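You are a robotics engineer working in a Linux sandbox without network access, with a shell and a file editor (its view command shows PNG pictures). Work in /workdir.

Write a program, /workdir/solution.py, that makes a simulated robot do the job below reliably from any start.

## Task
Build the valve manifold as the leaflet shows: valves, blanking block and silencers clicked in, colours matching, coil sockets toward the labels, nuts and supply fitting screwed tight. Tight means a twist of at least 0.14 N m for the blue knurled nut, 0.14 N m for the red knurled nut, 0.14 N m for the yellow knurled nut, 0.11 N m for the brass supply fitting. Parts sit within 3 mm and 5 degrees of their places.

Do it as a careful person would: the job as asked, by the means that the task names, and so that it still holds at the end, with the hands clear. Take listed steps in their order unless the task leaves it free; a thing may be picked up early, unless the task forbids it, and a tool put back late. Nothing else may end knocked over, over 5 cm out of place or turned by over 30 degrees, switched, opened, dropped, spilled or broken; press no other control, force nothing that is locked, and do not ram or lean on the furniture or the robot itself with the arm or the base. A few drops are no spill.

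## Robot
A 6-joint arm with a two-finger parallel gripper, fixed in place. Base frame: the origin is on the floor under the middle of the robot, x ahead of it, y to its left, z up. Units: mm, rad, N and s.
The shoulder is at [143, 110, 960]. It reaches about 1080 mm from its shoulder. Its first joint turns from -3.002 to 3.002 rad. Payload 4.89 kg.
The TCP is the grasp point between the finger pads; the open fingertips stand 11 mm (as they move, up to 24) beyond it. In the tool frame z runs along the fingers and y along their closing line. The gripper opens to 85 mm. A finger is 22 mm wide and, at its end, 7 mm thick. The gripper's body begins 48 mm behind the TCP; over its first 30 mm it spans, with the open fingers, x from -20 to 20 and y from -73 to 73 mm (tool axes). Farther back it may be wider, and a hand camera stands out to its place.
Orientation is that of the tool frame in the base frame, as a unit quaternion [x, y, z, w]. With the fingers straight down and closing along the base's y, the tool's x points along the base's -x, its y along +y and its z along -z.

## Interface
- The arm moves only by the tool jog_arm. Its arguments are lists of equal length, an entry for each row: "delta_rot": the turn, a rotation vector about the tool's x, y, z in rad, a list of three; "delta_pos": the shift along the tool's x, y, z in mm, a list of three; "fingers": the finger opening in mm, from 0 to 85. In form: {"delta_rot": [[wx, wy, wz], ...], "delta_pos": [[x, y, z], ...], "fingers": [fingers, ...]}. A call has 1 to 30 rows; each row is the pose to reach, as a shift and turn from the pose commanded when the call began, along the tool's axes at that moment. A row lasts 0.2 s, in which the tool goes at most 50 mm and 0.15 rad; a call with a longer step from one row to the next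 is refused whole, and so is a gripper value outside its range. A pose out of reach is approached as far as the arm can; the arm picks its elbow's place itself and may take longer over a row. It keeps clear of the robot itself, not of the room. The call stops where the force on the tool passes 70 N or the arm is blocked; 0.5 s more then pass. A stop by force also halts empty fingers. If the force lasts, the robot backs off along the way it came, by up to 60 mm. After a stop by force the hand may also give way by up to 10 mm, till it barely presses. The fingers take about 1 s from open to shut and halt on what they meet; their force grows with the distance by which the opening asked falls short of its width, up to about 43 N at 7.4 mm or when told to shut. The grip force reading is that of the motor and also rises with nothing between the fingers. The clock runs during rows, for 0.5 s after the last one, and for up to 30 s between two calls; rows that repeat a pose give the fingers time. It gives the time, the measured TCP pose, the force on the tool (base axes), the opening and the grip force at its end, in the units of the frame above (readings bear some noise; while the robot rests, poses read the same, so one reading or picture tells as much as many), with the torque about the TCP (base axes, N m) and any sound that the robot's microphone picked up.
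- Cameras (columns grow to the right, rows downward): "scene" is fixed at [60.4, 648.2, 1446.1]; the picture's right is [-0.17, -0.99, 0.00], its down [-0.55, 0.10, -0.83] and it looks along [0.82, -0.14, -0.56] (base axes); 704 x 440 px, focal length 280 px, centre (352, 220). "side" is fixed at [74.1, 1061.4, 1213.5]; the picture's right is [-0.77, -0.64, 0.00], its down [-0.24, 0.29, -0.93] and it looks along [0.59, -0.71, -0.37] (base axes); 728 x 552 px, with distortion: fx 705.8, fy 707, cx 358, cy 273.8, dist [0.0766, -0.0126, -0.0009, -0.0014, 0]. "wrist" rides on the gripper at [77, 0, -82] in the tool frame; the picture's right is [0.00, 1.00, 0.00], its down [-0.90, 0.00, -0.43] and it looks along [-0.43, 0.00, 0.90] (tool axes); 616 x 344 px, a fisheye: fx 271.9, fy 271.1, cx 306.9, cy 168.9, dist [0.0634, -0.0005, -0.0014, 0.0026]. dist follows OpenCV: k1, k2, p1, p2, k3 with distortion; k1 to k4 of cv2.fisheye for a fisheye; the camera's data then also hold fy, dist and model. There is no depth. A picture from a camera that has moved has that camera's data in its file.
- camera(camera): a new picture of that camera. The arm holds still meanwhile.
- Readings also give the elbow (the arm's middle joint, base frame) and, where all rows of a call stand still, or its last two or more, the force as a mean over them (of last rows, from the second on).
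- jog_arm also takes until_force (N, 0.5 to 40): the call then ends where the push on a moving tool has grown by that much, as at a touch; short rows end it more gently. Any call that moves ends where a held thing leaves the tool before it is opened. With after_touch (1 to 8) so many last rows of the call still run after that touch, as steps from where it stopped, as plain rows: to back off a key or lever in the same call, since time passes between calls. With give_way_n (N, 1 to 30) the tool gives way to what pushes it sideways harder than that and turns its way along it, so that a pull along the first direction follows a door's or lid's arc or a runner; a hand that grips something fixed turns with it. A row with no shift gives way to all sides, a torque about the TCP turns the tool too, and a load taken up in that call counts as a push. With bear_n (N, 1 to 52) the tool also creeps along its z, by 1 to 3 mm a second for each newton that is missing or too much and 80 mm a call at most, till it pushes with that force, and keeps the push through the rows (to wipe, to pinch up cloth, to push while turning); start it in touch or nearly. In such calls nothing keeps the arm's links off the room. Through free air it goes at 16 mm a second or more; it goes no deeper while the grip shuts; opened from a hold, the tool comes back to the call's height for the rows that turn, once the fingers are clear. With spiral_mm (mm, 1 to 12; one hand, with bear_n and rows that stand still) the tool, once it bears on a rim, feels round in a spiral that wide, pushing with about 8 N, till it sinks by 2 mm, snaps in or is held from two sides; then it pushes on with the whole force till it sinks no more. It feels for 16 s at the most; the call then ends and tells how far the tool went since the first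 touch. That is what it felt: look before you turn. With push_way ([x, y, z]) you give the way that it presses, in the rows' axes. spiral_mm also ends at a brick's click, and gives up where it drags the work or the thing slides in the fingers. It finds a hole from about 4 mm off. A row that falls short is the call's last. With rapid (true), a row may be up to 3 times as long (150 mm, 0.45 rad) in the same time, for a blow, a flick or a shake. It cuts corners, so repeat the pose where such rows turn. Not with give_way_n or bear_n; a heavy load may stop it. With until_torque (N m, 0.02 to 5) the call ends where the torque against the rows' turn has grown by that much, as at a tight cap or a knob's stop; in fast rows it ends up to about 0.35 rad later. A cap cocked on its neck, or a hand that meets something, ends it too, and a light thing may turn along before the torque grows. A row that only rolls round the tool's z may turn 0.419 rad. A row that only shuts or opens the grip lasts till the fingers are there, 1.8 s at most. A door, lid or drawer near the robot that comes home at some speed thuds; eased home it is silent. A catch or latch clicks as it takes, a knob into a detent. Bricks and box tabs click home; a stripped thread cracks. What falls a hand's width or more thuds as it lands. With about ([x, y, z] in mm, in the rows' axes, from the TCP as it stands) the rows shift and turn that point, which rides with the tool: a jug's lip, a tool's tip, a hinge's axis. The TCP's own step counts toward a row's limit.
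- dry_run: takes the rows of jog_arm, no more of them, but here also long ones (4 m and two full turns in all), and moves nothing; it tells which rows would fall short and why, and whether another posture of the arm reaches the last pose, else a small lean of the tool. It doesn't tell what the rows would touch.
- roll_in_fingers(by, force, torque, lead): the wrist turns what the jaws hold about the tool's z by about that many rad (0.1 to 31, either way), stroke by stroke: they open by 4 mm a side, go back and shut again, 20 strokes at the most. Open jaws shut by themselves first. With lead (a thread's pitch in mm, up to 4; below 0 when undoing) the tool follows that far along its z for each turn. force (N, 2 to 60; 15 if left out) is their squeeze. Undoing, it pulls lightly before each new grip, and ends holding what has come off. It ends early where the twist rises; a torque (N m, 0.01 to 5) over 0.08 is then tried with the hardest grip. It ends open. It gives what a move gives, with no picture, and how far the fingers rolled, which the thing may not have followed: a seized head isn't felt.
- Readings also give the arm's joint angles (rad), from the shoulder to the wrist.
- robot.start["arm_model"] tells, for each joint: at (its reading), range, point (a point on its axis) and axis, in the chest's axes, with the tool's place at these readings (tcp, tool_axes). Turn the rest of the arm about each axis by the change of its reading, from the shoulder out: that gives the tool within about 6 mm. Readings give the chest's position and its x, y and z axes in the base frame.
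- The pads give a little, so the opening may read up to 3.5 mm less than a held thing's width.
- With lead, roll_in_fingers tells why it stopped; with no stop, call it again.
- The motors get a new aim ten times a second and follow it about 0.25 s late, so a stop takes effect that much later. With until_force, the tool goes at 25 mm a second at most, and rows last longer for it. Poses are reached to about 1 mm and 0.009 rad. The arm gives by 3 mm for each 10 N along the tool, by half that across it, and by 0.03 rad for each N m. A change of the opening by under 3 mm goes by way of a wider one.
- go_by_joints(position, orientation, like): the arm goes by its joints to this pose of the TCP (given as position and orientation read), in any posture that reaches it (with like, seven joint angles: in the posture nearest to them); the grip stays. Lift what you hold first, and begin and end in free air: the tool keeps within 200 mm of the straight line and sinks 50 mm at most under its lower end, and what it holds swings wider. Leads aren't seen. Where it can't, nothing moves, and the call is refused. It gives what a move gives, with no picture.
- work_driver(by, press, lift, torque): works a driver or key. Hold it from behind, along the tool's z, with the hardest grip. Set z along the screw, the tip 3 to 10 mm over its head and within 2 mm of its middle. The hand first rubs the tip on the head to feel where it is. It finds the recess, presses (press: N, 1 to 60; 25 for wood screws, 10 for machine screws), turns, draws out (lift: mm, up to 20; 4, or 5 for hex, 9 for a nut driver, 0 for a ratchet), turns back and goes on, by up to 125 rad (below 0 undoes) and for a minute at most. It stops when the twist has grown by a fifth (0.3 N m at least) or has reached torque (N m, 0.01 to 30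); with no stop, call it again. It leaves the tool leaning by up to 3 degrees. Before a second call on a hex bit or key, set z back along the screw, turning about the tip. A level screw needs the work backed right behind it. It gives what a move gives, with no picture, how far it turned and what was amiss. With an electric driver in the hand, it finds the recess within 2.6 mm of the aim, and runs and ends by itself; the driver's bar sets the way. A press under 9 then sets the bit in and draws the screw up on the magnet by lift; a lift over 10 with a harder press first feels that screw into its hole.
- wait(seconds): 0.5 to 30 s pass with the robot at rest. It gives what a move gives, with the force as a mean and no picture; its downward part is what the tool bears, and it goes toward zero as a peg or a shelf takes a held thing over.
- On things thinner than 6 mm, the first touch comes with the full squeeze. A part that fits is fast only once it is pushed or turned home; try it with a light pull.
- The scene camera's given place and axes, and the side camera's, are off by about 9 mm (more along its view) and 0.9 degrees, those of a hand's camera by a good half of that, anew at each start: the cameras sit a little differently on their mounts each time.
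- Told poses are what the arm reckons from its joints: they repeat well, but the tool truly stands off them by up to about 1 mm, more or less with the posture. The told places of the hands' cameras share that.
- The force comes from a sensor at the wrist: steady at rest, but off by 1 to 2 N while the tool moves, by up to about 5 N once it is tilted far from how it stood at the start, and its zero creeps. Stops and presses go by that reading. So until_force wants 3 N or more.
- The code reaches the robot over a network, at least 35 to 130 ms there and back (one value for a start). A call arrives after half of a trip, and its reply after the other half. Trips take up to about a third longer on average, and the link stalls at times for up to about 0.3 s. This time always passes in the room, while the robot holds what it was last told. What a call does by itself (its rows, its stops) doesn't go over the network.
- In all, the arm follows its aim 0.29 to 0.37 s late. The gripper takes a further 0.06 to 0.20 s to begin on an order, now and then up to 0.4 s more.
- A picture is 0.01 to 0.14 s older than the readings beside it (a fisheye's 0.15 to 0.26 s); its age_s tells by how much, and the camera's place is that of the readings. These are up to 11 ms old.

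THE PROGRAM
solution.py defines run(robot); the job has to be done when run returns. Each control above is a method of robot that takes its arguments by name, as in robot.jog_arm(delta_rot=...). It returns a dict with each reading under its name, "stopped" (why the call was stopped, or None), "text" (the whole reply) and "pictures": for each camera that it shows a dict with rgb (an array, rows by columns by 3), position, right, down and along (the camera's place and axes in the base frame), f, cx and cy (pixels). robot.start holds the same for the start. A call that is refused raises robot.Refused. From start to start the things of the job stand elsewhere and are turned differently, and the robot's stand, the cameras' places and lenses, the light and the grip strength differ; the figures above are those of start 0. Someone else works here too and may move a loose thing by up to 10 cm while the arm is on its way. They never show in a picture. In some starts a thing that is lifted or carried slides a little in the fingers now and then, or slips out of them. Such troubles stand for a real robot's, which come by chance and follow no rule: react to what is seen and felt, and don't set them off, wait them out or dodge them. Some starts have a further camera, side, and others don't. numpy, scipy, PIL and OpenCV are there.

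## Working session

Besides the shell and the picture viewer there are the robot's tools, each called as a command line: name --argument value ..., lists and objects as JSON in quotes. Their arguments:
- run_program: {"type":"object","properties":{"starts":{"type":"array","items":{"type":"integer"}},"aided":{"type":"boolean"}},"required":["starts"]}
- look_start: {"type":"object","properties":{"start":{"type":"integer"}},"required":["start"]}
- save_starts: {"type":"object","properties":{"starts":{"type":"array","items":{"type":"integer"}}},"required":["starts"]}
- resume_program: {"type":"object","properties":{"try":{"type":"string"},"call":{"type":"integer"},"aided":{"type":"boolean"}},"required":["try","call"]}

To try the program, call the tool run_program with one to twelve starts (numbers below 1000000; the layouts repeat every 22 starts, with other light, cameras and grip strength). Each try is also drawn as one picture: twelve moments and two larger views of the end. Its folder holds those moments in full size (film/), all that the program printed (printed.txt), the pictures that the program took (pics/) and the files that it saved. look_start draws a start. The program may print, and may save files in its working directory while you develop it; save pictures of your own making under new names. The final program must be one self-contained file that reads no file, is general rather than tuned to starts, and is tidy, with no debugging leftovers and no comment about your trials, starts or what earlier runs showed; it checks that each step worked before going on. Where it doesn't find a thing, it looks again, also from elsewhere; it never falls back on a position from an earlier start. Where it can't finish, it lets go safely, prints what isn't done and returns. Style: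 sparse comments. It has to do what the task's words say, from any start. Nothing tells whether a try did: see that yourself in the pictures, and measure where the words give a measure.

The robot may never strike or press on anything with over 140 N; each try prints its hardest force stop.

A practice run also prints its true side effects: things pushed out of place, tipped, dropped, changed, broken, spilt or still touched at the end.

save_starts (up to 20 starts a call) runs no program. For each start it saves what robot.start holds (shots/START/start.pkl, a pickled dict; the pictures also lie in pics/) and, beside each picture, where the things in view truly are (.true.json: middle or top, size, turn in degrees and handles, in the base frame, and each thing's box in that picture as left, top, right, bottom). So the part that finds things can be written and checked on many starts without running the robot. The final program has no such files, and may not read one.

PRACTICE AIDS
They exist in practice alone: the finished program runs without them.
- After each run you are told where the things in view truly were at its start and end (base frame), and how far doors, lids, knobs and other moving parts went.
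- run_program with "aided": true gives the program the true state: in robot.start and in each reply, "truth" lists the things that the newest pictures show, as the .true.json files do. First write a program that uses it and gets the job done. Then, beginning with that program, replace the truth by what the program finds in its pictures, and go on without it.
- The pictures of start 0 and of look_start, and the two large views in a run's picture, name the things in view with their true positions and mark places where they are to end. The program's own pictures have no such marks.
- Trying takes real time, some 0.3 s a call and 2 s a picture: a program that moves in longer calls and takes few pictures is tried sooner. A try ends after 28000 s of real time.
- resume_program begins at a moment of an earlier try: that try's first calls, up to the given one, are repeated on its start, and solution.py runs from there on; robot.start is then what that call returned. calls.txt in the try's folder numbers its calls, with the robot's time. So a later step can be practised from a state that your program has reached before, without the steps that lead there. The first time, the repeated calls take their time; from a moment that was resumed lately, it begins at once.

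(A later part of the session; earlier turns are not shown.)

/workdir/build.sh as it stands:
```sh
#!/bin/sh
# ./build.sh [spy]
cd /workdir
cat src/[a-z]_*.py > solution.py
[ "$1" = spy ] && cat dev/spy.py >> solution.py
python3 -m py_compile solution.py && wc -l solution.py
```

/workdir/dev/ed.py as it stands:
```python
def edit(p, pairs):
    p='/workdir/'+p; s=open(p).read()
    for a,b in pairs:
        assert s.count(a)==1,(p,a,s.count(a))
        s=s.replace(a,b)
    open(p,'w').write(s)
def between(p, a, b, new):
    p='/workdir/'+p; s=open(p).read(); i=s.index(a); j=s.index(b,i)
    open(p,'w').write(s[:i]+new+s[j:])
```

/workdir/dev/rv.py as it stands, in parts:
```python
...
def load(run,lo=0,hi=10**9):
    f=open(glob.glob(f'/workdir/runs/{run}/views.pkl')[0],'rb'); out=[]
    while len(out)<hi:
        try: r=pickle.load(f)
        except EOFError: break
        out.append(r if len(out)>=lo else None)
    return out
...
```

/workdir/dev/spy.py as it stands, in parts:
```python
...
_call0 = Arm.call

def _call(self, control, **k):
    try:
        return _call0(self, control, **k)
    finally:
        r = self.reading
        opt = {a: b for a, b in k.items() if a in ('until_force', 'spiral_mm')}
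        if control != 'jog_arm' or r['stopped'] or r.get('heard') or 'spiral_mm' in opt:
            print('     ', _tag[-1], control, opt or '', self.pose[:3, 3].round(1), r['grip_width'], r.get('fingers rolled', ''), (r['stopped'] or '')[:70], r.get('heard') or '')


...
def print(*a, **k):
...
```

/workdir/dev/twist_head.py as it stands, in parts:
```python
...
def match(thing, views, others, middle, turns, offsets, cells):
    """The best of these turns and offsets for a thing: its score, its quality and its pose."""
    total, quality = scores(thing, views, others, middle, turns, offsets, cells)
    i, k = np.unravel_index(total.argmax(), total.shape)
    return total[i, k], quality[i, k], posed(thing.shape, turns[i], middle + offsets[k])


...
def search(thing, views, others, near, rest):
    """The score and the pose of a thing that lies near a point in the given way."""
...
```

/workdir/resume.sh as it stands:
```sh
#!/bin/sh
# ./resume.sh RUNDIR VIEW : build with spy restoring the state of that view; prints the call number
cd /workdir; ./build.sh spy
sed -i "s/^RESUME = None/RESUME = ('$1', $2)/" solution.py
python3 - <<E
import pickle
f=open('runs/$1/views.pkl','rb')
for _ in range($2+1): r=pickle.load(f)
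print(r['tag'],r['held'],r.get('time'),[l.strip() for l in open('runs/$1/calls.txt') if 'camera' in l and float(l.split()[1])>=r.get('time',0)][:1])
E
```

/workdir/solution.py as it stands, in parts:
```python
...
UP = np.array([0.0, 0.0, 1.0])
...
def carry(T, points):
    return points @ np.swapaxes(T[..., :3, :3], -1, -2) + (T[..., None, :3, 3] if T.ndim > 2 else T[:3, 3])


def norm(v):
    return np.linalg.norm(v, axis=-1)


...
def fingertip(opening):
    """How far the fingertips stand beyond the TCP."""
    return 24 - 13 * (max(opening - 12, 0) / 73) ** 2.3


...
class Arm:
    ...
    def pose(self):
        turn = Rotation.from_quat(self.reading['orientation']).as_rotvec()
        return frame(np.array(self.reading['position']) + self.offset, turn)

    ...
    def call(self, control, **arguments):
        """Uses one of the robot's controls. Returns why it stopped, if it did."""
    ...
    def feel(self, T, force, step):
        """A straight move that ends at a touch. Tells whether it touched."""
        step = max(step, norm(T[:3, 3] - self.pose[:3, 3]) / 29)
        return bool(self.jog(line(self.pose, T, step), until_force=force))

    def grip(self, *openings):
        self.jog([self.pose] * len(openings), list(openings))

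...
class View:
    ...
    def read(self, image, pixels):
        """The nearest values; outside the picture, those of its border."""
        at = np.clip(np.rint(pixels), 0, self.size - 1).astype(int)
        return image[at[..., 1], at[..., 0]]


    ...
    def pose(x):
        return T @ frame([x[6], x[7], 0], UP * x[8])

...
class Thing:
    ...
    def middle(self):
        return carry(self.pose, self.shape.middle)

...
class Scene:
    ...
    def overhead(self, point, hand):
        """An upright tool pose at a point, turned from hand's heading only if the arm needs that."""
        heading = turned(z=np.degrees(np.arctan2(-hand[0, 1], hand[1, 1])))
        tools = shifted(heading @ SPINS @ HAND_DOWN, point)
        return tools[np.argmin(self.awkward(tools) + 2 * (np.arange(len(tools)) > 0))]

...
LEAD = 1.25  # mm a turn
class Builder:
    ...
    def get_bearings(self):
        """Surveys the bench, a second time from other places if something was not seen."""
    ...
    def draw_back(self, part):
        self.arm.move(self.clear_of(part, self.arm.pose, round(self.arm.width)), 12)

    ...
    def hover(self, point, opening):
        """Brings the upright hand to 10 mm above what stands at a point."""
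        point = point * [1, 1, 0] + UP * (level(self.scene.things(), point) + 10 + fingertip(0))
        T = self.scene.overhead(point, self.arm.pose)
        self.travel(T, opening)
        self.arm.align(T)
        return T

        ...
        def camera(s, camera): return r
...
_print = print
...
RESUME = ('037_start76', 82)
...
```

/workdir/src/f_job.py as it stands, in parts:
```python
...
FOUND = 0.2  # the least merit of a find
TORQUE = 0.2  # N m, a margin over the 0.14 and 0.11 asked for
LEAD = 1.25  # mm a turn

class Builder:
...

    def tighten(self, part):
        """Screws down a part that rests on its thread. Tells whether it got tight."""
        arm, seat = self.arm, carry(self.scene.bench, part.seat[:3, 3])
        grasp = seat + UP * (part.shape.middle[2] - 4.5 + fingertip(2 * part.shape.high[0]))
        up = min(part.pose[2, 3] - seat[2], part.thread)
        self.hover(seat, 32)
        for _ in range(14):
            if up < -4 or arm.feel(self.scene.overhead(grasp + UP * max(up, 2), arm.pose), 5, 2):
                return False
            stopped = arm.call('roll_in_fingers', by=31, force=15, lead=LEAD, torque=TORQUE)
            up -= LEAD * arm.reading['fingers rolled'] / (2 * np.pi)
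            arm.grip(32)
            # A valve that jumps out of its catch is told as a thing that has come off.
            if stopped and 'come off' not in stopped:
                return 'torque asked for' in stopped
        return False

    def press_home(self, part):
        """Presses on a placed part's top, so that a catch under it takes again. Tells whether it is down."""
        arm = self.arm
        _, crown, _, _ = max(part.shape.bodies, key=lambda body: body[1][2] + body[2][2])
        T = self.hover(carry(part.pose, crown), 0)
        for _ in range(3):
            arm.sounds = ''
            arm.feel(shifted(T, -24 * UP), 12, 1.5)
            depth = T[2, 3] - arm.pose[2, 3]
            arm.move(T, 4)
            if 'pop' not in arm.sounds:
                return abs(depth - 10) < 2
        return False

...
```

resume_program --try "037_start76" --call 454 --aided true

```text
start 76: the program ran to its end; ended at 1736 s after 129 calls; force stops 0; side effects: none; picture: runs/040_start76/film.png
truly, at the start (base frame, mm): black solenoid coil middle [561.0, 241.0, 754.0], turned 70.0 degrees; black solenoid coil middle [531.0, 161.0, 754.0], turned -77.0 degrees; black solenoid coil middle [955.0, -85.0, 754.0], turned -148.0 degrees; blue air valve middle [644.0, 434.0, 752.0], turned 157.0 degrees; blue knurled nut middle [541.0, 13.0, 746.0], turned -104.0 degrees; red air valve middle [576.0, 462.0, 772.0], turned -40.0 degrees; red knurled nut middle [703.0, 58.0, 750.0], turned -177.0 degrees; yellow air valve middle [668.0, 775.0, 772.0], turned -35.0 degrees; yellow knurled nut middle [609.0, 343.0, 746.0], turned -34.0 degrees; grey blanking block middle [566.0, 568.0, 749.0], turned 108.0 degrees; bronze silencer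 middle [657.0, 288.0, 761.0], turned 13.0 degrees; bronze silencer middle [740.0, 87.0, 765.0], turned -91.0 degrees; brass supply fitting middle [802.0, -74.0, 754.0], turned -66.0 degrees; white fitting block middle [605.0, 95.0, 749.0], turned -90.0 degrees
truly, at the end (base frame, mm): black solenoid coil middle [752.0, 359.0, 816.0], turned -89.0 degrees; black solenoid coil middle [752.0, 407.0, 816.0], turned -91.0 degrees; black solenoid coil middle [752.0, 312.0, 816.0], turned -90.0 degrees; blue air valve middle [745.0, 407.0, 808.0], turned -91.0 degrees; blue knurled nut middle [757.0, 407.0, 836.0], turned -101.0 degrees; red air valve middle [745.0, 359.0, 808.0], turned -89.0 degrees; red knurled nut middle [757.0, 359.0, 836.0], turned -161.0 degrees; yellow air valve middle [745.0, 311.0, 808.0], turned -89.0 degrees; yellow knurled nut middle [757.0, 311.0, 836.0], turned -46.0 degrees; grey blanking block middle [745.0, 263.0, 785.0], turned -89.0 degrees; bronze silencer middle [725.0, 213.0, 785.0], turned -2.0 degrees; bronze silencer middle [765.0, 213.0, 785.0], turned -86.0 degrees; brass supply fitting middle [745.0, 459.0, 783.0], turned -17.0 degrees; leaflet middle [1003.0, 376.0, 873.0], turned -89.0 degrees; black valve tray middle [715.0, 646.0, 745.0], turned -99.0 degrees; white fitting block middle [605.0, 95.0, 749.0], turned -90.0 degrees
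d  -2.8 twist  0.020 [ 11.  -16.3 -44.1] [-16.0] 
    -6 hand  -6.2 twist -0.010 [ 11.4 -18.  -42.7] [-13.0] 
   -10 hand  -9.6 twist -0.020 [ 12.9 -23.5 -39.2] [-9.0] 
   -16 hand -16.2 twist  0.040 [ 17.4 -27.8 -37.4] [-3.0] 
   -24 hand -23.8 twist  0.030 [ 20.3 -33.5 -35.9] [5.0] 
   -32 hand -31.8 twist  0.030 [ 25.1 -38.1 -35.4] [13.0] 
   -24 hand -24.3 twist  0.060 [ 24.2 -36.6 -35.3] [8.0] 
   -18 hand -18.2 twist  0.150 [ 28.8 -33.8 -36.7] [5.0] 
   -12 hand -12.0 twist  0.220 [ 31.4 -30.6 -38.7] [-2.0] 
    -8 hand  -8.0 twist  0.300 [ 36.4 -26.5 -39.6] [-6.0] 
    -4 hand  -4.4 twist  0.320 [ 40.6 -23.  -42.7] [-9.0] 
     0 hand   0.5 twist  0.180 [ 36.  -21.4 -42. ] [-9.0] 
     3 hand   2.7 twist  0.190 [ 31.1 -19.5 -40.9] [-10.0] 
     6 hand   5.7 twist  0.270 [ 26.3 -19.6 -39.8] [-12.0] 
     9 hand   9.0 twist  0.300 [ 20.  -15.5 -39.4] [-15.0] 
    12 hand  11.7 twist  0.320 [ 14.4 -14.7 -38.3] [-17.0] 
 let go [-17.0]
red nut left at [-162.0] pose [757.35 359.9  859.  ]
 gripped 21.4 21.9 [757.45 358.6  859.2 ] [-0.4 -0.4  0.5] [ 0.04 -0.06 -0.01] [-162.0]
     1 hand   0.9 twist  0.020 [-0.3 -0.5 -0.2] [-162.0] 
     2 hand   1.8 twist  0.030 [-0.6 -0.5  0.2] [-162.0] 
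     3 hand   3.1 twist  0.050 [ 0.3 -0.1  0.2] [-162.0] 
     4 hand   4.0 twist  0.050 [ 0.  -0.7  0.5] [-162.0] 
     6 hand   5.9 twist  0.110 [-0.1  0.   0.4] [-162.0] 
     8 hand   7.9 twist  0.120 [-0.2  0.  -0.3] [-162.0] 
     4 hand   4.6 twist -0.080 [-0.1 -0.1  0.1] [-162.0] 
     0 hand  -0.0 twist -0.120 [ 0.3 -0.7  0.6] [-161.0] 
    -3 hand  -3.0 twist -0.090 [-0.2 -0.5 -0.1] [-158.0] 
    -6 hand  -6.1 twist -0.070 [ 0. -1.  0.] [-155.0] 
   -10 hand  -9.9 twist -0.050 [ 0.4 -0.2 -0.3] [-151.0] 
   -16 hand -16.1 twist -0.040 [-0.6 -0.3 -0.4] [-145.0] 
   -24 hand -24.1 twist -0.050 [ 0.  -0.4  0. ] [-137.0] 
   -32 hand -32.0 twist -0.050 [ 2.2 -2.3 -0.3] [-129.0] 
   -24 hand -24.1 twist  0.000 [ 2.7 -2.2  0. ] [-136.0] 
   -18 hand -18.1 twist  0.010 [ 2.5 -2.5 -0.4] [-141.0] 
   -12 hand -11.8 twist  0.040 [ 2.6 -2.4 -0.1] [-146.0] 
    -8 hand  -8.2 twist  0.070 [ 2.7 -2.5  0.2] [-149.0] 
    -4 hand  -4.1 twist  0.070 [ 2.2 -2.3 -0.3] [-152.0] 
     0 hand   0.2 twist  0.070 [ 0.2 -1.   0. ] [-155.0] 
     3 hand   2.8 twist  0.090 [-0.6 -0.7  0.8] [-157.0] 
     6 hand   5.9 twist  0.090 [-1.7 -2.2  0.1] [-158.0] 
     9 hand   9.2 twist  0.140 [ 0.1 -0.8 -0.2] [-160.0] 
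    12 hand  12.2 twist  0.110 [-0.3 -0.3  0. ] [-161.0] 
 let go [-161.0]
```

```bash
cd /workdir; head -14 runs/040_start76/printed.txt | cut -c1-160
cat > dev/twist_body.py <<'E'


def run(robot):
    B = Builder(robot); B.get_bearings(); arm, S = B.arm, B.scene
    f = open('/workdir/runs/%s/views.pkl' % RESUME[0], 'rb')
    for _ in range(RESUME[1] + 1): r = _pk.load(f)
    arm.offset = r['offset']
    P = {p.name: p for p in S.parts}
    def yaw(*keys):
        tr = robot.camera(camera='wrist')['truth']
        return [t['yaw'] for key in keys for t in tr if key in t['name']]
    for name, key in (('supply fitting', ['supply']), ('red nut', ['red knurled', 'red air']), ('yellow nut', ['yellow knurled', 'yellow air'])):
        part = P[name]; seat = carry(S.bench, part.seat[:3, 3])
        grasp = seat + UP * (part.shape.middle[2] - 4.5 + fingertip(22) + 2)
        B.hover(seat, 32); T = S.overhead(grasp, arm.pose); arm.feel(T, 5, 2)
        _print(name, 'left at', yaw(*key))
        arm.call('roll_in_fingers', by=-1, force=40); arm.grip(32)
        _print(' undone', yaw(*key), arm.reading['text'][:0])
        for tq in (0.07, 0.1, 0.14, 0.17, 0.2, 0.25, 0.3, 0.4, 0.6, 1.0):
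            arm.feel(S.overhead(grasp, arm.pose), 5, 2); arm.sounds = ''
            s = arm.call('roll_in_fingers', by=3, force=15, lead=LEAD, torque=tq); rolled = arm.reading['fingers rolled']
            arm.grip(32)
            _print(' ', tq, yaw(*key), rolled, (s or '')[:90], arm.sounds.split())
        B.draw_back(part)
E
./resume.sh 037_start76 82; cat dev/twist_body.py >> solution.py; python3 -m py_compile solution.py
```

```text
supply fitting left at [-22.0] pose [746.15 460.6  817.4 ]
 gripped 17.2 21.7 [740.95 459.7  814.8 ] [  4.3  -0.7 -63.7] [3.09 0.76 0.18] [-22.0]
     1 hand   0.9 twist  0.230 [  4.   -0.5 -63.4] [-22.0] 
     2 hand   2.3 twist  0.160 [  4.7  -1.6 -60.1] [-22.0] 
     3 hand   2.8 twist  0.180 [  6.6  -3.3 -58.5] [-22.0] 
     4 hand   3.8 twist  0.190 [  7.   -5.2 -55.2] [-22.0] 
     6 hand   6.4 twist  0.280 [  5.7  -9.2 -52.6] [-23.0] 
     8 hand   7.8 twist  0.280 [  5.2  -9.6 -51.2] [-23.0] 
     4 hand   4.6 twist -0.020 [  6.5 -11.8 -47.4] [-22.0] 
     0 hand  -0.0 twist -0.040 [  7.9 -14.1 -45.8] [-18.0] 
    -3 hand  -2.8 twist  0.020 [ 11.  -16.3 -44.1] [-16.0] 
    -6 hand  -6.2 twist -0.010 [ 11.4 -18.  -42.7] [-13.0] 
   -10 hand  -9.6 twist -0.020 [ 12.9 -23.5 -39.2] [-9.0] 
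   -16 hand -16.2 twist  0.040 [ 17.4 -27.8 -37.4] [-3.0] 
1905 solution.py
survey None 1594.7 ['454 1594.8 s camera']
```

resume_program --try "037_start76" --call 454 --aided true

```text
start 76: the program ran to its end; ended at 2106 s after 148 calls; force stops 0; side effects: none; picture: runs/041_start76/film.png
truly, at the start (base frame, mm): black solenoid coil middle [561.0, 241.0, 754.0], turned 70.0 degrees; black solenoid coil middle [531.0, 161.0, 754.0], turned -77.0 degrees; black solenoid coil middle [955.0, -85.0, 754.0], turned -148.0 degrees; blue air valve middle [644.0, 434.0, 752.0], turned 157.0 degrees; blue knurled nut middle [541.0, 13.0, 746.0], turned -104.0 degrees; red air valve middle [576.0, 462.0, 772.0], turned -40.0 degrees; red knurled nut middle [703.0, 58.0, 750.0], turned -177.0 degrees; yellow air valve middle [668.0, 775.0, 772.0], turned -35.0 degrees; yellow knurled nut middle [609.0, 343.0, 746.0], turned -34.0 degrees; grey blanking block middle [566.0, 568.0, 749.0], turned 108.0 degrees; bronze silencer middle [657.0, 288.0, 761.0], turned 13.0 degrees; bronze silencer middle [740.0, 87.0, 765.0], turned -91.0 degrees; brass supply fitting middle [802.0, -74.0, 754.0], turned -66.0 degrees; white fitting block middle [605.0, 95.0, 749.0], turned -90.0 degrees
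truly, at the end (base frame, mm): black solenoid coil middle [752.0, 359.0, 816.0], turned -91.0 degrees; black solenoid coil middle [752.0, 407.0, 816.0], turned -90.0 degrees; black solenoid coil middle [752.0, 311.0, 816.0], turned -93.0 degrees; blue air valve middle [745.0, 407.0, 808.0], turned -90.0 degrees; blue knurled nut middle [757.0, 407.0, 836.0], turned -101.0 degrees; red air valve middle [745.0, 359.0, 808.0], turned -91.0 degrees; red knurled nut middle [757.0, 359.0, 836.0], turned -169.0 degrees; yellow air valve middle [745.0, 311.0, 808.0], turned -91.0 degrees; yellow knurled nut middle [757.0, 311.0, 836.0], turned -54.0 degrees; grey blanking block middle [745.0, 263.0, 785.0], turned -89.0 degrees; bronze silencer middle [725.0, 213.0, 785.0], turned -2.0 degrees; bronze silencer middle [765.0, 213.0, 785.0], turned -86.0 degrees; brass supply fitting middle [745.0, 459.0, 783.0], turned -22.0 degrees; leaflet middle [1003.0, 376.0, 873.0], turned -89.0 degrees; cream coil tray middle [750.0, 55.0, 745.0], turned -91.0 degrees; white fitting block middle [605.0, 95.0, 749.0], turned -90.0 degrees
supply fitting left at [-22.0]
 undone [-22.0] 
  0.07 [-22.0] 0.0 the grip shut on nothing []
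  0.1 [-22.0] 0.0 the grip shut on nothing []
  0.14 [-22.0] 0.0 the grip shut on nothing []
  0.17 [-22.0] 0.0 the jaws are shut, and hold nothing []
  0.2 [-22.0] 0.0 the jaws are shut, and hold nothing []
  0.25 [-22.0] 0.017 the grip shut on nothing []
  0.3 [-22.0] 0.0 the grip shut on nothing []
  0.4 [-22.0] 0.0 the grip shut on nothing []
  0.6 [-22.0] 0.0 the jaws are shut, and hold nothing []
  1.0 [-22.0] 0.0 the grip shut on nothing []
red nut left at [-162.0, -89.0]
 undone [-153.0, -90.0] 
  0.07 [-152.0, -91.0] 0.017 it has come off its thread and is still held []
  0.1 [-154.0, -89.0] 0.0 it has come off its thread and is still held []
  0.14 [-157.0, -90.0] 0.0 it has come off its thread and is still held []
  0.17 [-161.0, -90.0] 0.017 it has come off its thread and is still held []
  0.2 [-162.0, -89.0] 0.0 it has come off its thread and is still held []
  0.25 [-164.0, -90.0] 2.635 the twist at the wrist rose to the torque asked for ['snap']
  0.3 [-167.0, -91.0] 3.002  ['pop']
  0.4 [-168.0, -91.0] 3.002  []
  0.6 [-169.0, -91.0] 3.002  ['snap']
  1.0 [-169.0, -91.0] 0.524 it has come off its thread and is still held ['pop']
yellow nut left at [-46.0, -89.0]
 undone [-39.0, -89.0] 
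  0.07 [-40.0, -89.0] 0.0 the twist at the wrist rose to the torque asked for []
  0.1 [-41.0, -89.0] 0.017 the twist at the wrist rose to the torque asked for []
  0.14 [-44.0, -89.0] 0.017 the twist at the wrist rose to the torque asked for []
  0.17 [-46.0, -89.0] 0.017 the twist at the wrist rose to the torque asked for []
  0.2 [-46.0, -89.0] 0.017 the twist at the wrist rose to the torque asked for []
  0.25 [-49.0, -89.0] 3.002  []
  0.3 [-50.0, -90.0] 1.047 it has come off its thread and is still held ['pop']
  0.4 [-51.0, -90.0] 2.304 it turns too hard, or the strokes slip, at about 0.28 N m []
  0.6 [-54.0, -91.0] 3.002  []
  1.0 [-54.0, -91.0] 3.002  []
```

```bash
cd /workdir; ./build.sh; cat runs/041*/printed.txt | cut -c1-200
```

```text
1741 solution.py
supply fitting left at [-22.0]
 undone [-22.0] 
  0.07 [-22.0] 0.0 the grip shut on nothing []
  0.1 [-22.0] 0.0 the grip shut on nothing []
  0.14 [-22.0] 0.0 the grip shut on nothing []
  0.17 [-22.0] 0.0 the jaws are shut, and hold nothing []
  0.2 [-22.0] 0.0 the jaws are shut, and hold nothing []
  0.25 [-22.0] 0.017 the grip shut on nothing []
  0.3 [-22.0] 0.0 the grip shut on nothing []
  0.4 [-22.0] 0.0 the grip shut on nothing []
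  0.6 [-22.0] 0.0 the jaws are shut, and hold nothing []
  1.0 [-22.0] 0.0 the grip shut on nothing []
red nut left at [-162.0, -89.0]
 undone [-153.0, -90.0] 
  0.07 [-152.0, -91.0] 0.017 it has come off its thread and is still held []
  0.1 [-154.0, -89.0] 0.0 it has come off its thread and is still held []
  0.14 [-157.0, -90.0] 0.0 it has come off its thread and is still held []
  0.17 [-161.0, -90.0] 0.017 it has come off its thread and is still held []
  0.2 [-162.0, -89.0] 0.0 it has come off its thread and is still held []
  0.25 [-164.0, -90.0] 2.635 the twist at the wrist rose to the torque asked for ['snap']
  0.3 [-167.0, -91.0] 3.002  ['pop']
  0.4 [-168.0, -91.0] 3.002  []
  0.6 [-169.0, -91.0] 3.002  ['snap']
  1.0 [-169.0, -91.0] 0.524 it has come off its thread and is still held ['pop']
yellow nut left at [-46.0, -89.0]
 undone [-39.0, -89.0] 
  0.07 [-40.0, -89.0] 0.0 the twist at the wrist rose to the torque asked for []
  0.1 [-41.0, -89.0] 0.017 the twist at the wrist rose to the torque asked for []
  0.14 [-44.0, -89.0] 0.017 the twist at the wrist rose to the torque asked for []
  0.17 [-46.0, -89.0] 0.017 the twist at the wrist rose to the torque asked for []
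  0.2 [-46.0, -89.0] 0.017 the twist at the wrist rose to the torque asked for []
  0.25 [-49.0, -89.0] 3.002  []
  0.3 [-50.0, -90.0] 1.047 it has come off its thread and is still held ['pop']
  0.4 [-51.0, -90.0] 2.304 it turns too hard, or the strokes slip, at about 0.28 N m []
  0.6 [-54.0, -91.0] 3.002  []
  1.0 [-54.0, -91.0] 3.002  []
```

```bash
cd /workdir
cat > dev/t46.py <<'E'
import glob,re,collections
stops=collections.Counter(); seqs=[]
for f in sorted(glob.glob('/workdir/runs/0[23]*/log.txt')):
    cur=[]
    for l in open(f):
        m=re.match(r'\s+roll ([\d.]+) (.*?) \[',l); 
        if m: r,s=float(m[1]),m[2]
        else:
            m=re.match(r'\s+tighten roll_in_fingers\s+\[.*?\] [\d.]+ ([\d.]+) (.*)',l)
            if not m:
                if cur and (l.startswith(('[v','Trying')) or 'guide' in l): seqs.append((f.split('/')[-2],cur)); cur=[]
                continue
            r,s=float(m[1]),m[2]
        k='T' if 'asked' in s else 'C' if 'come off' in s else 'N' if s.strip() in('None','','pop','snap','pop snap','snap pop') else s
        stops[k]+=1; cur.append((k,round(r,1)))
print(stops); print(collections.Counter(len(c) for _,c in seqs))
for run,c in seqs:
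    if len(c)>5 or c[-1][0]!='T' or sum(r for _,r in c)>42: print(run,round(sum(r for _,r in c),1),c)
import numpy as np
tot=np.array([sum(r for _,r in c) for _,c in seqs]); print(np.histogram(tot,np.arange(0,60,2)))
E
python3 dev/t46.py; python3 - <<'E'
import pickle,glob
s=pickle.load(open('/workdir/shots/0/start.pkl','rb')); print([k for k in s]); print(s['text'][:600])
E
```

```text
Counter({'N': 208, 'C': 208, 'T': 138, 'the grip shut on nothing': 1})
Counter({2: 37, 3: 35, 4: 25, 5: 24, 6: 13, 14: 3, 7: 2, 13: 1, 1: 1, 8: 1})
027_start0 37.7 [('N', 18.5), ('C', 9.4), ('C', 3.1), ('C', 3.1), ('C', 3.1), ('T', 0.5)]
027_start13 39.6 [('C', 9.7), ('C', 18.2), ('C', 3.5), ('C', 5.9), ('C', 1.4), ('T', 0.9)]
027_start16 37.9 [('C', 8.9), ('C', 18.9), ('C', 3.1), ('C', 3.1), ('C', 3.9), ('T', 0.0)]
027_start3 222.4 [('N', 18.3), ('N', 15.7), ('N', 15.7), ('N', 15.7), ('N', 15.7), ('N', 15.7), ('N', 15.7), ('N', 15.7), ('N', 15.7), ('N', 15.7), ('N', 15.7), ('N', 15.7), ('N', 15.7), ('N', 15.7)]
027_start3 205.1 [('N', 16.6), ('N', 15.7), ('C', 0.0), ('N', 18.9), ('N', 15.7), ('N', 15.7), ('N', 15.7), ('N', 15.7), ('C', 9.4), ('N', 18.9), ('N', 15.7), ('N', 15.7), ('N', 15.7), ('N', 15.7)]
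027_start3 217.6 [('N', 16.6), ('N', 15.7), ('N', 15.7), ('N', 15.7), ('N', 15.7), ('N', 15.7), ('N', 15.7), ('N', 15.7), ('N', 15.7), ('C', 9.4), ('N', 18.9), ('N', 15.7), ('N', 15.7), ('N', 15.7)]
027_start41 37.9 [('C', 1.0), ('N', 17.1), ('N', 15.7), ('C', 0.0), ('C', 4.1), ('T', 0.0)]
030_start1 38.0 [('N', 18.3), ('C', 12.4), ('C', 0.5), ('C', 0.0), ('C', 6.8), ('T', 0.0)]
031_start12 37.6 [('C', 12.4), ('C', 17.4), ('C', 1.0), ('C', 4.3), ('C', 2.4), ('T', 0.1)]
031_start14 37.6 [('C', 1.8), ('N', 16.6), ('C', 9.8), ('C', 1.0), ('C', 4.9), ('T', 3.5)]
031_start21 41.3 [('N', 18.5), ('N', 15.7), ('C', 2.3), ('C', 1.4), ('C', 0.3), ('C', 2.1), ('T', 1.0)]
031_start21 55.4 [('C', 5.6), ('N', 18.9), ('C', 3.1), ('N', 11.3), ('C', 0.0), ('C', 0.5), ('C', 0.0), ('C', 0.5), ('C', 4.0), ('C', 7.3), ('C', 0.0), ('C', 0.5), ('T', 3.7)]
031_start9 54.3 [('N', 18.7), ('N', 15.7), ('N', 8.2), ('C', 1.9), ('C', 3.2), ('C', 3.2), ('T', 3.4)]
032_start17 37.7 [('C', 12.0), ('C', 16.5), ('C', 5.6), ('C', 3.1), ('C', 0.5), ('T', 0.0)]
032_start20 47.8 [('C', 7.4), ('N', 17.5), ('C', 13.8), ('C', 0.5), ('C', 0.3), ('T', 8.3)]
032_start20 44.2 [('N', 18.2), ('N', 15.7), ('C', 9.3), ('T', 1.0)]
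032_start21 39.0 [('N', 18.3), ('N', 15.7), ('C', 4.0), ('C', 0.0), ('C', 0.5), ('T', 0.5)]
032_start21 39.3 [('C', 3.0), ('N', 18.9), ('C', 6.3), ('C', 1.0), ('C', 2.1), ('T', 8.0)]
032_start21 2.4 [('the grip shut on nothing', 2.4)]
033_start33 40.2 [('N', 18.2), ('C', 12.6), ('C', 3.1), ('C', 3.1), ('C', 3.1), ('C', 0.1), ('C', 0.0), ('T', 0.0)]
036_start115 37.7 [('C', 2.4), ('N', 18.9), ('N', 15.7), ('C', 0.0), ('C', 0.7), ('T', 0.0)]
036_start55 45.7 [('C', 5.8), ('N', 18.9), ('C', 3.1), ('C', 2.3), ('C', 8.0), ('T', 7.6)]
(array([ 0,  1,  0,  0,  0,  0,  0,  0,  0,  0,  0,  0, 36,  0,  1,  0,  0,
        0, 63, 25,  8,  0,  2,  1,  0,  0,  0,  2,  0]), array([ 0,  2,  4,  6,  8, 10, 12, 14, 16, 18, 20, 22, 24, 26, 28, 30, 32,
       34, 36, 38, 40, 42, 44, 46, 48, 50, 52, 54, 56, 58]))
['stopped', 'text', 'time_s', 'position', 'orientation', 'ft_force', 'ft_torque', 'grip_width', 'finger_force', 'joint angles', 'elbow', 'chest position', 'chest axes', 'pictures', 'arm_model']
time_s: 0.0
position: [466.7, -138.6, 1068.2]
orientation: [0.0, 1.0, 0.0, 0.0]
ft_force: [0.0, 0.0, 0.0]
ft_torque: [0.0, 0.0, 0.0]
grip_width: 85.1
finger_force: 0.0
joint angles: [-0.646, -0.185, 0.0, 1.929, 1.744, 1.571, -0.646]
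elbow: [1.8, 51.9, 1377.8]
chest position: [-0.0, -0.0, 960.1]
chest axes: [[1.0, 0.0, 0.0], [0.0, 1.0, 0.0], [0.0, 0.0, 1.0]]
```

```bash
cd /workdir; python3 - <<'E'
exec(open('/workdir/dev/ed.py').read())
between('src/f_job.py',"    def tighten(self, part):","    def press_home(",'''    def tighten(self, part):
        """Screws down a part that rests on its thread. It is tight once two grips reach the torque."""
        arm, seat = self.arm, carry(self.scene.bench, part.seat[:3, 3])
        grasp = seat + UP * (part.shape.middle[2] - 4.5 + fingertip(2 * part.shape.high[0]))
        up, torque, reached = min(part.pose[2, 3] - seat[2], part.thread), TORQUE, 0
        self.hover(seat, 32)
        for _ in range(24):
            if up < -5 or arm.feel(self.scene.overhead(grasp + UP * max(up, 2), arm.pose), 5, 2):
                return False
            by = float(np.clip(2 * np.pi * (up + 1) / LEAD, 3, 31))
            stopped = arm.call('roll_in_fingers', by=by, force=15, lead=LEAD, torque=torque) or ''
            up -= LEAD * arm.reading['fingers rolled'] / (2 * np.pi)
            arm.grip(32)
            reached += 'torque asked for' in stopped
            if reached == 2:
                return True
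            if up < -2 or 'slip' in stopped:
                torque = TORQUE_IF_SLIPPING
            # A valve that jumps out of its catch is told as a thing that has come off.
            if stopped and not any(words in stopped for words in ('torque asked for', 'slip', 'come off')):
                return False
        return False

''')
edit('src/f_job.py',[("""TORQUE = 0.2  # N m, a margin over the 0.14 and 0.11 asked for
""","""TORQUE, TORQUE_IF_SLIPPING = 0.2, 0.17  # N m, both above the 0.14 and 0.11 asked for
""")])
edit('dev/spy.py',[("""def _call(self, control, **k):
    try:
        return _call0(self, control, **k)
""","""STAGED = False
_part, _stages = [None], {}
_tighten0 = Builder.tighten


def _tighten(self, part):
    _part[0] = part
    _stages.setdefault(part.name, [0.11, 0.14, 0.17] if STAGED else [])
    return _tighten0(self, part)


Builder.tighten = _tighten


def _yaws(arm):
    name = _part[0].name.split()[0]
    tr = arm.robot.camera(camera='wrist').get('truth') or []
    at = arm.pose[:3, 3]
    return [t['yaw'] for key in (['supply'] if name == 'supply' else [name + ' knurled', name + ' air', 'solenoid']) for t in tr if key in t['name'] and norm((t['centre'] - at)[:2]) < 25]


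def _call(self, control, **k):
    try:
        if control == 'roll_in_fingers':
            stages = _stages[_part[0].name]
            if stages: k['torque'] = stages[0]
            s = _call0(self, control, **k)
            if s and ('asked' in s or self.reading['fingers rolled'] < 1): print('      YAW', _part[0].name, k['torque'], 'T' if 'asked' in s else 'C', self.reading['fingers rolled'], _yaws(self))
            if stages and s and 'asked' in s:
                stages.pop(0); return None
            return s
        return _call0(self, control, **k)
""")])
E
./build.sh spy; sed -i 's/^STAGED = False/STAGED = True/' solution.py
```

```text
1940 solution.py
```

run_program --starts '[9,21,80]' --aided true

```text
start 9: the program ran to its end; ended at 2003 s after 503 calls; force stops 0; side effects: none; picture: runs/042_start9/film.png
truly, at the start (base frame, mm): black solenoid coil middle [530.0, -114.0, 754.0], turned 74.0 degrees; black solenoid coil middle [867.0, -43.0, 754.0], turned 37.0 degrees; black solenoid coil middle [482.0, 45.0, 754.0], turned 59.0 degrees; blue air valve middle [567.0, 588.0, 776.0], turned 89.0 degrees; blue knurled nut middle [492.0, 116.0, 746.0], turned -6.0 degrees; red air valve middle [551.0, 700.0, 772.0], turned 126.0 degrees; red knurled nut middle [694.0, 33.0, 750.0], turned 169.0 degrees; yellow air valve middle [789.0, 351.0, 772.0], turned 172.0 degrees; yellow knurled nut middle [621.0, 123.0, 746.0], turned -91.0 degrees; grey blanking block middle [586.0, 418.0, 749.0], turned -65.0 degrees; bronze silencer middle [795.0, 105.0, 761.0], turned -174.0 degrees; bronze silencer middle [554.0, 165.0, 761.0], turned -119.0 degrees; brass supply fitting middle [557.0, 232.0, 754.0], turned -55.0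 degrees; white fitting block middle [555.0, 45.0, 749.0], turned -90.0 degrees; cream coil tray middle [667.0, -33.0, 745.0], turned -91.0 degrees
truly, at the end (base frame, mm): black solenoid coil middle [702.0, 261.0, 816.0], turned -89.0 degrees; black solenoid coil middle [702.0, 357.0, 816.0], turned -92.0 degrees; black solenoid coil middle [702.0, 309.0, 816.0], turned -91.0 degrees; blue air valve middle [695.0, 357.0, 808.0], turned -91.0 degrees; blue knurled nut middle [707.0, 357.0, 836.0], turned -11.0 degrees; red air valve middle [695.0, 309.0, 808.0], turned -91.0 degrees; red knurled nut middle [707.0, 309.0, 836.0], turned -104.0 degrees; yellow air valve middle [695.0, 261.0, 808.0], turned -89.0 degrees; yellow knurled nut middle [707.0, 261.0, 836.0], turned -107.0 degrees; grey blanking block middle [695.0, 213.0, 785.0], turned -90.0 degrees; bronze silencer middle [715.0, 163.0, 785.0], turned -176.0 degrees; bronze silencer middle [675.0, 163.0, 785.0], turned -123.0 degrees; brass supply fitting middle [695.0, 409.0, 783.0], turned -55.0 degrees; leaflet middle [942.0, 229.0, 873.0], turned -95.0 degrees; white fitting block middle [555.0, 45.0, 749.0], turned -90.0 degrees; cream coil tray middle [667.0, -33.0, 745.0], turned -91.0 degrees
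v67 The manifold is built.

start 21: the program ran to its end; ended at 1945 s after 568 calls; force stops 0; side effects: none; picture: runs/042_start21/film.png
truly, at the start (base frame, mm): black solenoid coil middle [521.0, 326.0, 754.0], turned -71.0 degrees; black solenoid coil middle [643.0, 19.0, 758.0], turned -17.0 degrees; black solenoid coil middle [427.0, -72.0, 754.0], turned -95.0 degrees; blue air valve middle [786.0, 660.0, 772.0], turned -5.0 degrees; blue knurled nut middle [434.0, 76.0, 746.0], turned -82.0 degrees; red air valve middle [457.0, 446.0, 772.0], turned -178.0 degrees; red knurled nut middle [551.0, 82.0, 746.0], turned 113.0 degrees; yellow air valve middle [482.0, 227.0, 772.0], turned 156.0 degrees; yellow knurled nut middle [824.0, -21.0, 746.0], turned 172.0 degrees; grey blanking block middle [436.0, 532.0, 749.0], turned 64.0 degrees; bronze silencer middle [759.0, 70.0, 761.0], turned 85.0 degrees; bronze silencer middle [668.0, -146.0, 761.0], turned 146.0 degrees; brass supply fitting middle [488.0, 162.0, 754.0], turned 71.0 degrees; white fitting block middle [505.0, 45.0, 749.0], turned -90.0 degrees; cream coil tray middle [640.0, -5.0, 745.0], turned -90.0 degrees
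truly, at the end (base frame, mm): black solenoid coil middle [652.0, 309.0, 816.0], turned -91.0 degrees; black solenoid coil middle [652.0, 357.0, 816.0], turned -89.0 degrees; black solenoid coil middle [652.0, 262.0, 816.0], turned -90.0 degrees; blue air valve middle [645.0, 357.0, 808.0], turned -89.0 degrees; blue knurled nut middle [657.0, 357.0, 836.0], turned -140.0 degrees; red air valve middle [645.0, 309.0, 808.0], turned -91.0 degrees; red knurled nut middle [657.0, 309.0, 836.0], turned 130.0 degrees; yellow air valve middle [645.0, 261.0, 808.0], turned -89.0 degrees; yellow knurled nut middle [657.0, 261.0, 836.0], turned 174.0 degrees; grey blanking block middle [645.0, 213.0, 785.0], turned -90.0 degrees; bronze silencer middle [665.0, 163.0, 785.0], turned 110.0 degrees; bronze silencer middle [625.0, 163.0, 785.0], turned 178.0 degrees; brass supply fitting middle [645.0, 409.0, 783.0], turned 141.0 degrees; leaflet middle [917.0, 311.0, 873.0], turned -81.0 degrees; cream coil tray middle [640.0, -5.0, 745.0], turned -90.0 degrees; white fitting block middle [505.0, 45.0, 749.0], turned -90.0 degrees
v15 Trying again: the supply fitting is not where it was.
v43 Trying again: the part slipped out of the fingers.
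v68 Trying again: the part slipped out of the fingers.
v79 Trying again: the part slipped out of the fingers.
v96 The manifold is built.

start 80: the program ran to its end; ended at 1724 s after 480 calls; force stops 0; side effects: none; picture: runs/042_start80/film.png
truly, at the start (base frame, mm): black solenoid coil middle [878.0, 232.0, 754.0], turned -148.0 degrees; black solenoid coil middle [822.0, -107.0, 758.0], turned 82.0 degrees; black solenoid coil middle [844.0, -226.0, 754.0], turned 75.0 degrees; blue air valve middle [647.0, 153.0, 772.0], turned 165.0 degrees; blue knurled nut middle [720.0, -210.0, 746.0], turned 66.0 degrees; red air valve middle [748.0, 657.0, 772.0], turned -7.0 degrees; red knurled nut middle [952.0, 52.0, 746.0], turned -106.0 degrees; yellow air valve middle [637.0, 259.0, 772.0], turned -162.0 degrees; yellow knurled nut middle [805.0, -42.0, 750.0], turned 51.0 degrees; grey blanking block middle [561.0, 267.0, 749.0], turned 4.0 degrees; bronze silencer middle [711.0, 177.0, 761.0], turned -48.0 degrees; bronze silencer middle [576.0, 98.0, 761.0], turned -26.0 degrees; brass supply fitting middle [790.0, -207.0, 754.0], turned 168.0 degrees; white fitting block middle [655.0, -5.0, 749.0], turned -90.0 degrees
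truly, at the end (base frame, mm): black solenoid coil middle [802.0, 307.0, 816.0], turned -91.0 degrees; black solenoid coil middle [802.0, 259.0, 816.0], turned -90.0 degrees; black solenoid coil middle [802.0, 211.0, 816.0], turned -91.0 degrees; blue air valve middle [795.0, 307.0, 808.0], turned -91.0 degrees; blue knurled nut middle [807.0, 307.0, 836.0], turned 87.0 degrees; red air valve middle [795.0, 259.0, 808.0], turned -90.0 degrees; red knurled nut middle [807.0, 259.0, 836.0], turned -149.0 degrees; yellow air valve middle [795.0, 211.0, 808.0], turned -90.0 degrees; yellow knurled nut middle [807.0, 211.0, 836.0], turned 52.0 degrees; grey blanking block middle [795.0, 163.0, 785.0], turned -90.0 degrees; bronze silencer middle [815.0, 113.0, 785.0], turned -48.0 degrees; bronze silencer middle [775.0, 113.0, 785.0], turned 1.0 degrees; brass supply fitting middle [795.0, 359.0, 783.0], turned -164.0 degrees; leaflet middle [1021.0, 319.0, 873.0], turned -90.0 degrees; cream coil tray middle [790.0, -55.0, 745.0], turned -90.0 degrees; white fitting block middle [655.0, -5.0, 749.0], turned -90.0 degrees
v42 Trying again: the part slipped out of the fingers.
v75 The manifold is built.
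```

```bash
cd /workdir; for d in runs/042*; do echo $d; grep YAW $d/log.txt | cut -c11-; done
```

```text
runs/042_start21
supply fitting 0.11 T 6.318 [147.0]
supply fitting 0.14 T 0.017 [143.0]
supply fitting 0.17 T 0.017 [141.0]
supply fitting 0.2 T 0.017 [141.0]
supply fitting 0.2 T 0.349 [141.0]
blue nut 0.11 T 3.543 [-131.0, -91.0, -91.0]
blue nut 0.14 T 0.017 [-136.0, -89.0, -89.0]
blue nut 0.17 T 0.017 [-138.0, -89.0, -89.0]
blue nut 0.2 T 2.635 [-140.0, -89.0, -89.0]
blue nut 0.2 T 0.489 [-140.0, -89.0, -89.0]
red nut 0.11 T 3.56 [137.0, -91.0, -91.0]
red nut 0.14 T 0.0 [133.0, -91.0, -91.0]
red nut 0.17 T 0.017 [132.0, -91.0, -91.0]
red nut 0.2 T 0.471 [131.0, -91.0, -91.0]
red nut 0.2 T 0.279 [130.0, -91.0, -91.0]
yellow nut 0.11 C 0.0 [-124.0, -90.0, -90.0]
yellow nut 0.11 C 0.506 [-153.0, -91.0, -91.0]
yellow nut 0.11 T 6.615 [-178.0, -90.0, -91.0]
yellow nut 0.14 T 0.017 [177.0, -89.0, -89.0]
yellow nut 0.17 T 0.017 [176.0, -89.0, -89.0]
yellow nut 0.2 T 0.471 [176.0, -89.0, -90.0]
yellow nut 0.2 T 0.157 [174.0, -89.0, -90.0]
runs/042_start80
supply fitting 0.11 T 6.685 [-155.0]
supply fitting 0.14 T 0.017 [-158.0]
supply fitting 0.17 T 0.017 [-161.0]
supply fitting 0.2 T 0.017 [-164.0]
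supply fitting 0.2 T 0.0 [-164.0]
blue nut 0.11 T 9.809 [104.0, -90.0, -90.0]
blue nut 0.14 T 0.017 [101.0, -90.0, -90.0]
blue nut 0.17 T 0.017 [97.0, -90.0, -90.0]
blue nut 0.2 T 0.0 [94.0, -90.0, -90.0]
blue nut 0.2 C 0.0 [90.0, -91.0, -91.0]
blue nut 0.2 T 0.017 [87.0, -91.0, -91.0]
red nut 0.11 C 0.14 [-136.0, -90.0, -89.0]
red nut 0.11 T 6.248 [-143.0, -90.0, -90.0]
red nut 0.14 T 0.0 [-143.0, -90.0, -90.0]
red nut 0.17 T 0.0 [-144.0, -90.0, -90.0]
red nut 0.2 T 0.0 [-146.0, -90.0, -90.0]
red nut 0.2 T 0.0 [-149.0, -90.0, -90.0]
yellow nut 0.11 C 0.681 [63.0, -91.0, -91.0]
yellow nut 0.11 T 0.017 [64.0, -91.0, -91.0]
yellow nut 0.14 T 0.017 [60.0, -90.0, -91.0]
yellow nut 0.17 T 0.017 [57.0, -90.0, -91.0]
yellow nut 0.2 T 0.0 [54.0, -90.0, -91.0]
yellow nut 0.2 T 0.017 [52.0, -90.0, -91.0]
runs/042_start9
supply fitting 0.11 T 6.667 [-50.0]
supply fitting 0.14 T 0.017 [-55.0]
supply fitting 0.17 T 0.017 [-55.0]
supply fitting 0.2 T 0.471 [-55.0]
supply fitting 0.2 T 0.349 [-55.0]
blue nut 0.11 T 3.595 [4.0, -91.0, -91.0]
blue nut 0.14 T 0.017 [-5.0, -91.0, -91.0]
blue nut 0.17 T 0.017 [-6.0, -91.0, -91.0]
blue nut 0.2 T 2.391 [-8.0, -91.0, -91.0]
blue nut 0.2 C 0.14 [-10.0, -91.0, -92.0]
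blue nut 0.2 T 2.775 [-11.0, -91.0, -92.0]
red nut 0.11 T 0.314 [-92.0, -91.0, -91.0]
red nut 0.14 T 0.017 [-97.0, -91.0, -91.0]
red nut 0.17 T 0.017 [-99.0, -91.0, -91.0]
red nut 0.2 T 2.461 [-101.0, -91.0, -91.0]
red nut 0.2 C 0.506 [-101.0, -91.0, -91.0]
red nut 0.2 C 0.698 [-103.0, -91.0, -91.0]
red nut 0.2 T 2.443 [-104.0, -91.0, -91.0]
yellow nut 0.11 T 0.663 [-93.0, -89.0, -89.0]
yellow nut 0.14 T 0.017 [-101.0, -89.0, -89.0]
yellow nut 0.17 T 0.0 [-103.0, -89.0, -89.0]
yellow nut 0.2 T 2.548 [-106.0, -89.0, -89.0]
yellow nut 0.17 T 0.017 [-107.0, -89.0, -89.0]
```

```bash
cd /workdir; ./build.sh; export OMP_NUM_THREADS=1; cat > dev/t47.py <<'E'
import glob,re,pickle,numpy as np
np.set_printoptions(legacy='1.25',suppress=True,precision=0)
n=0
for f in sorted(glob.glob('/workdir/runs/0[234]*/log.txt')):
    L=open(f).read().split('\n'); run=f.split('/')[-2]
    if not any('built' in l or 'Not done' in l for l in L): continue
    n+=1
    if not any('slipped' in l for l in L): continue
    try:
        g=open(f.replace('log.txt','views.pkl'),'rb')
        for _ in range(14): r=pickle.load(g)
    except Exception: continue
    Bi=np.linalg.inv(r['bench']); loc=lambda s:(Bi@np.r_[np.array(s.replace(',',' ').split(),float),1])[:3]
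    for i,l in enumerate(L):
        if 'slipped' in l:
            a=next((x for x in L[i::-1] if 'took' in x),None); b=next((x for x in L[i:] if x.startswith('[v')),None)
            pl=next((x for x in L[i::-1] if re.match(r'\s+(fit|move) \(',x)),'')
            try: print(run,b.split('] ')[1].split(':')[0],pl.split()[0],'from',loc(re.search(r'\[(.*?)\]',a)[1]),'landed',loc(re.search(r': \[(.*?)\]',b)[1]),re.search(r'tilt (\S+)',b)[1])
            except Exception as e: print(run,'?',b and b[:80])
print(n,'runs')
E
python3 dev/t47.py
```

```text
1747 solution.py
027_start41 red valve move from [-431.   32.   13.] landed [-350.    5.   21.] 8.5
027_start41 coil for the yellow valve fit from [ 419. -127.   14.] landed [ 360. -211.   12.] 90.0
027_start6 red valve fit from [ -25. -140.   13.] landed [ -29. -111.   13.] 0.0
027_start6 coil for the red valve move from [168.  10.  20.] landed [170.   8.  17.] 15.4
030_start5 coil for the yellow valve fit from [ 328. -210.   14.] landed [ 324. -203.   14.] 0.0
030_start5 coil for the yellow valve fit from [ 324. -203.   14.] landed [ 313. -186.   14.] 0.0
030_start8 supply fitting fit from [178. 154.  16.] landed [128. 144.  15.] 144.0
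031_start12 yellow nut fit from [  15. -178.    8.] landed [  62. -191.    4.] 180.0
031_start21 yellow valve fit from [  59. -162.   13.] landed [ 22. -71.  13.] 0.0
031_start8 coil for the yellow valve fit from [ 110. -171.   14.] landed [ 109. -171.   14.] 0.0
031_start8 red nut fit from [ -18. -100.    8.] landed [-19. -88.   8.] 0.0
032_start20 coil for the red valve fit from [353. 147.  14.] landed [136. 102.  14.] 0.0
033_start25 red valve fit from [-279.  -71.   17.] landed [-258.  -67.   17.] 0.0
033_start28 coil for the blue valve fit from [  -4. -139.   14.] landed [  6. -72.  12.] 90.0
033_start28 coil for the yellow valve move from [168.  10.  20.] landed [301.  27.  16.] 90.0
036_start63 red valve fit from [-125. -140.   13.] landed [-121. -160.   13.] 0.0
037_start66 coil for the red valve fit from [ -15. -165.   14.] landed [ -19. -152.   14.] 0.0
042_start21 rear silencer fit from [215. 115.  29.] landed [214. 115.  29.] 0.0
042_start21 blue nut fit from [ 209. -210.    8.] landed [  78. -252.   11.] 90.0
042_start21 blue nut fit from [ -25. -140.    8.] landed [ -33. -121.    8.] 0.0
042_start80 front silencer fit from [ 138. -218.   29.] landed [ 136. -202.   29.] 0.0
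40 runs
```

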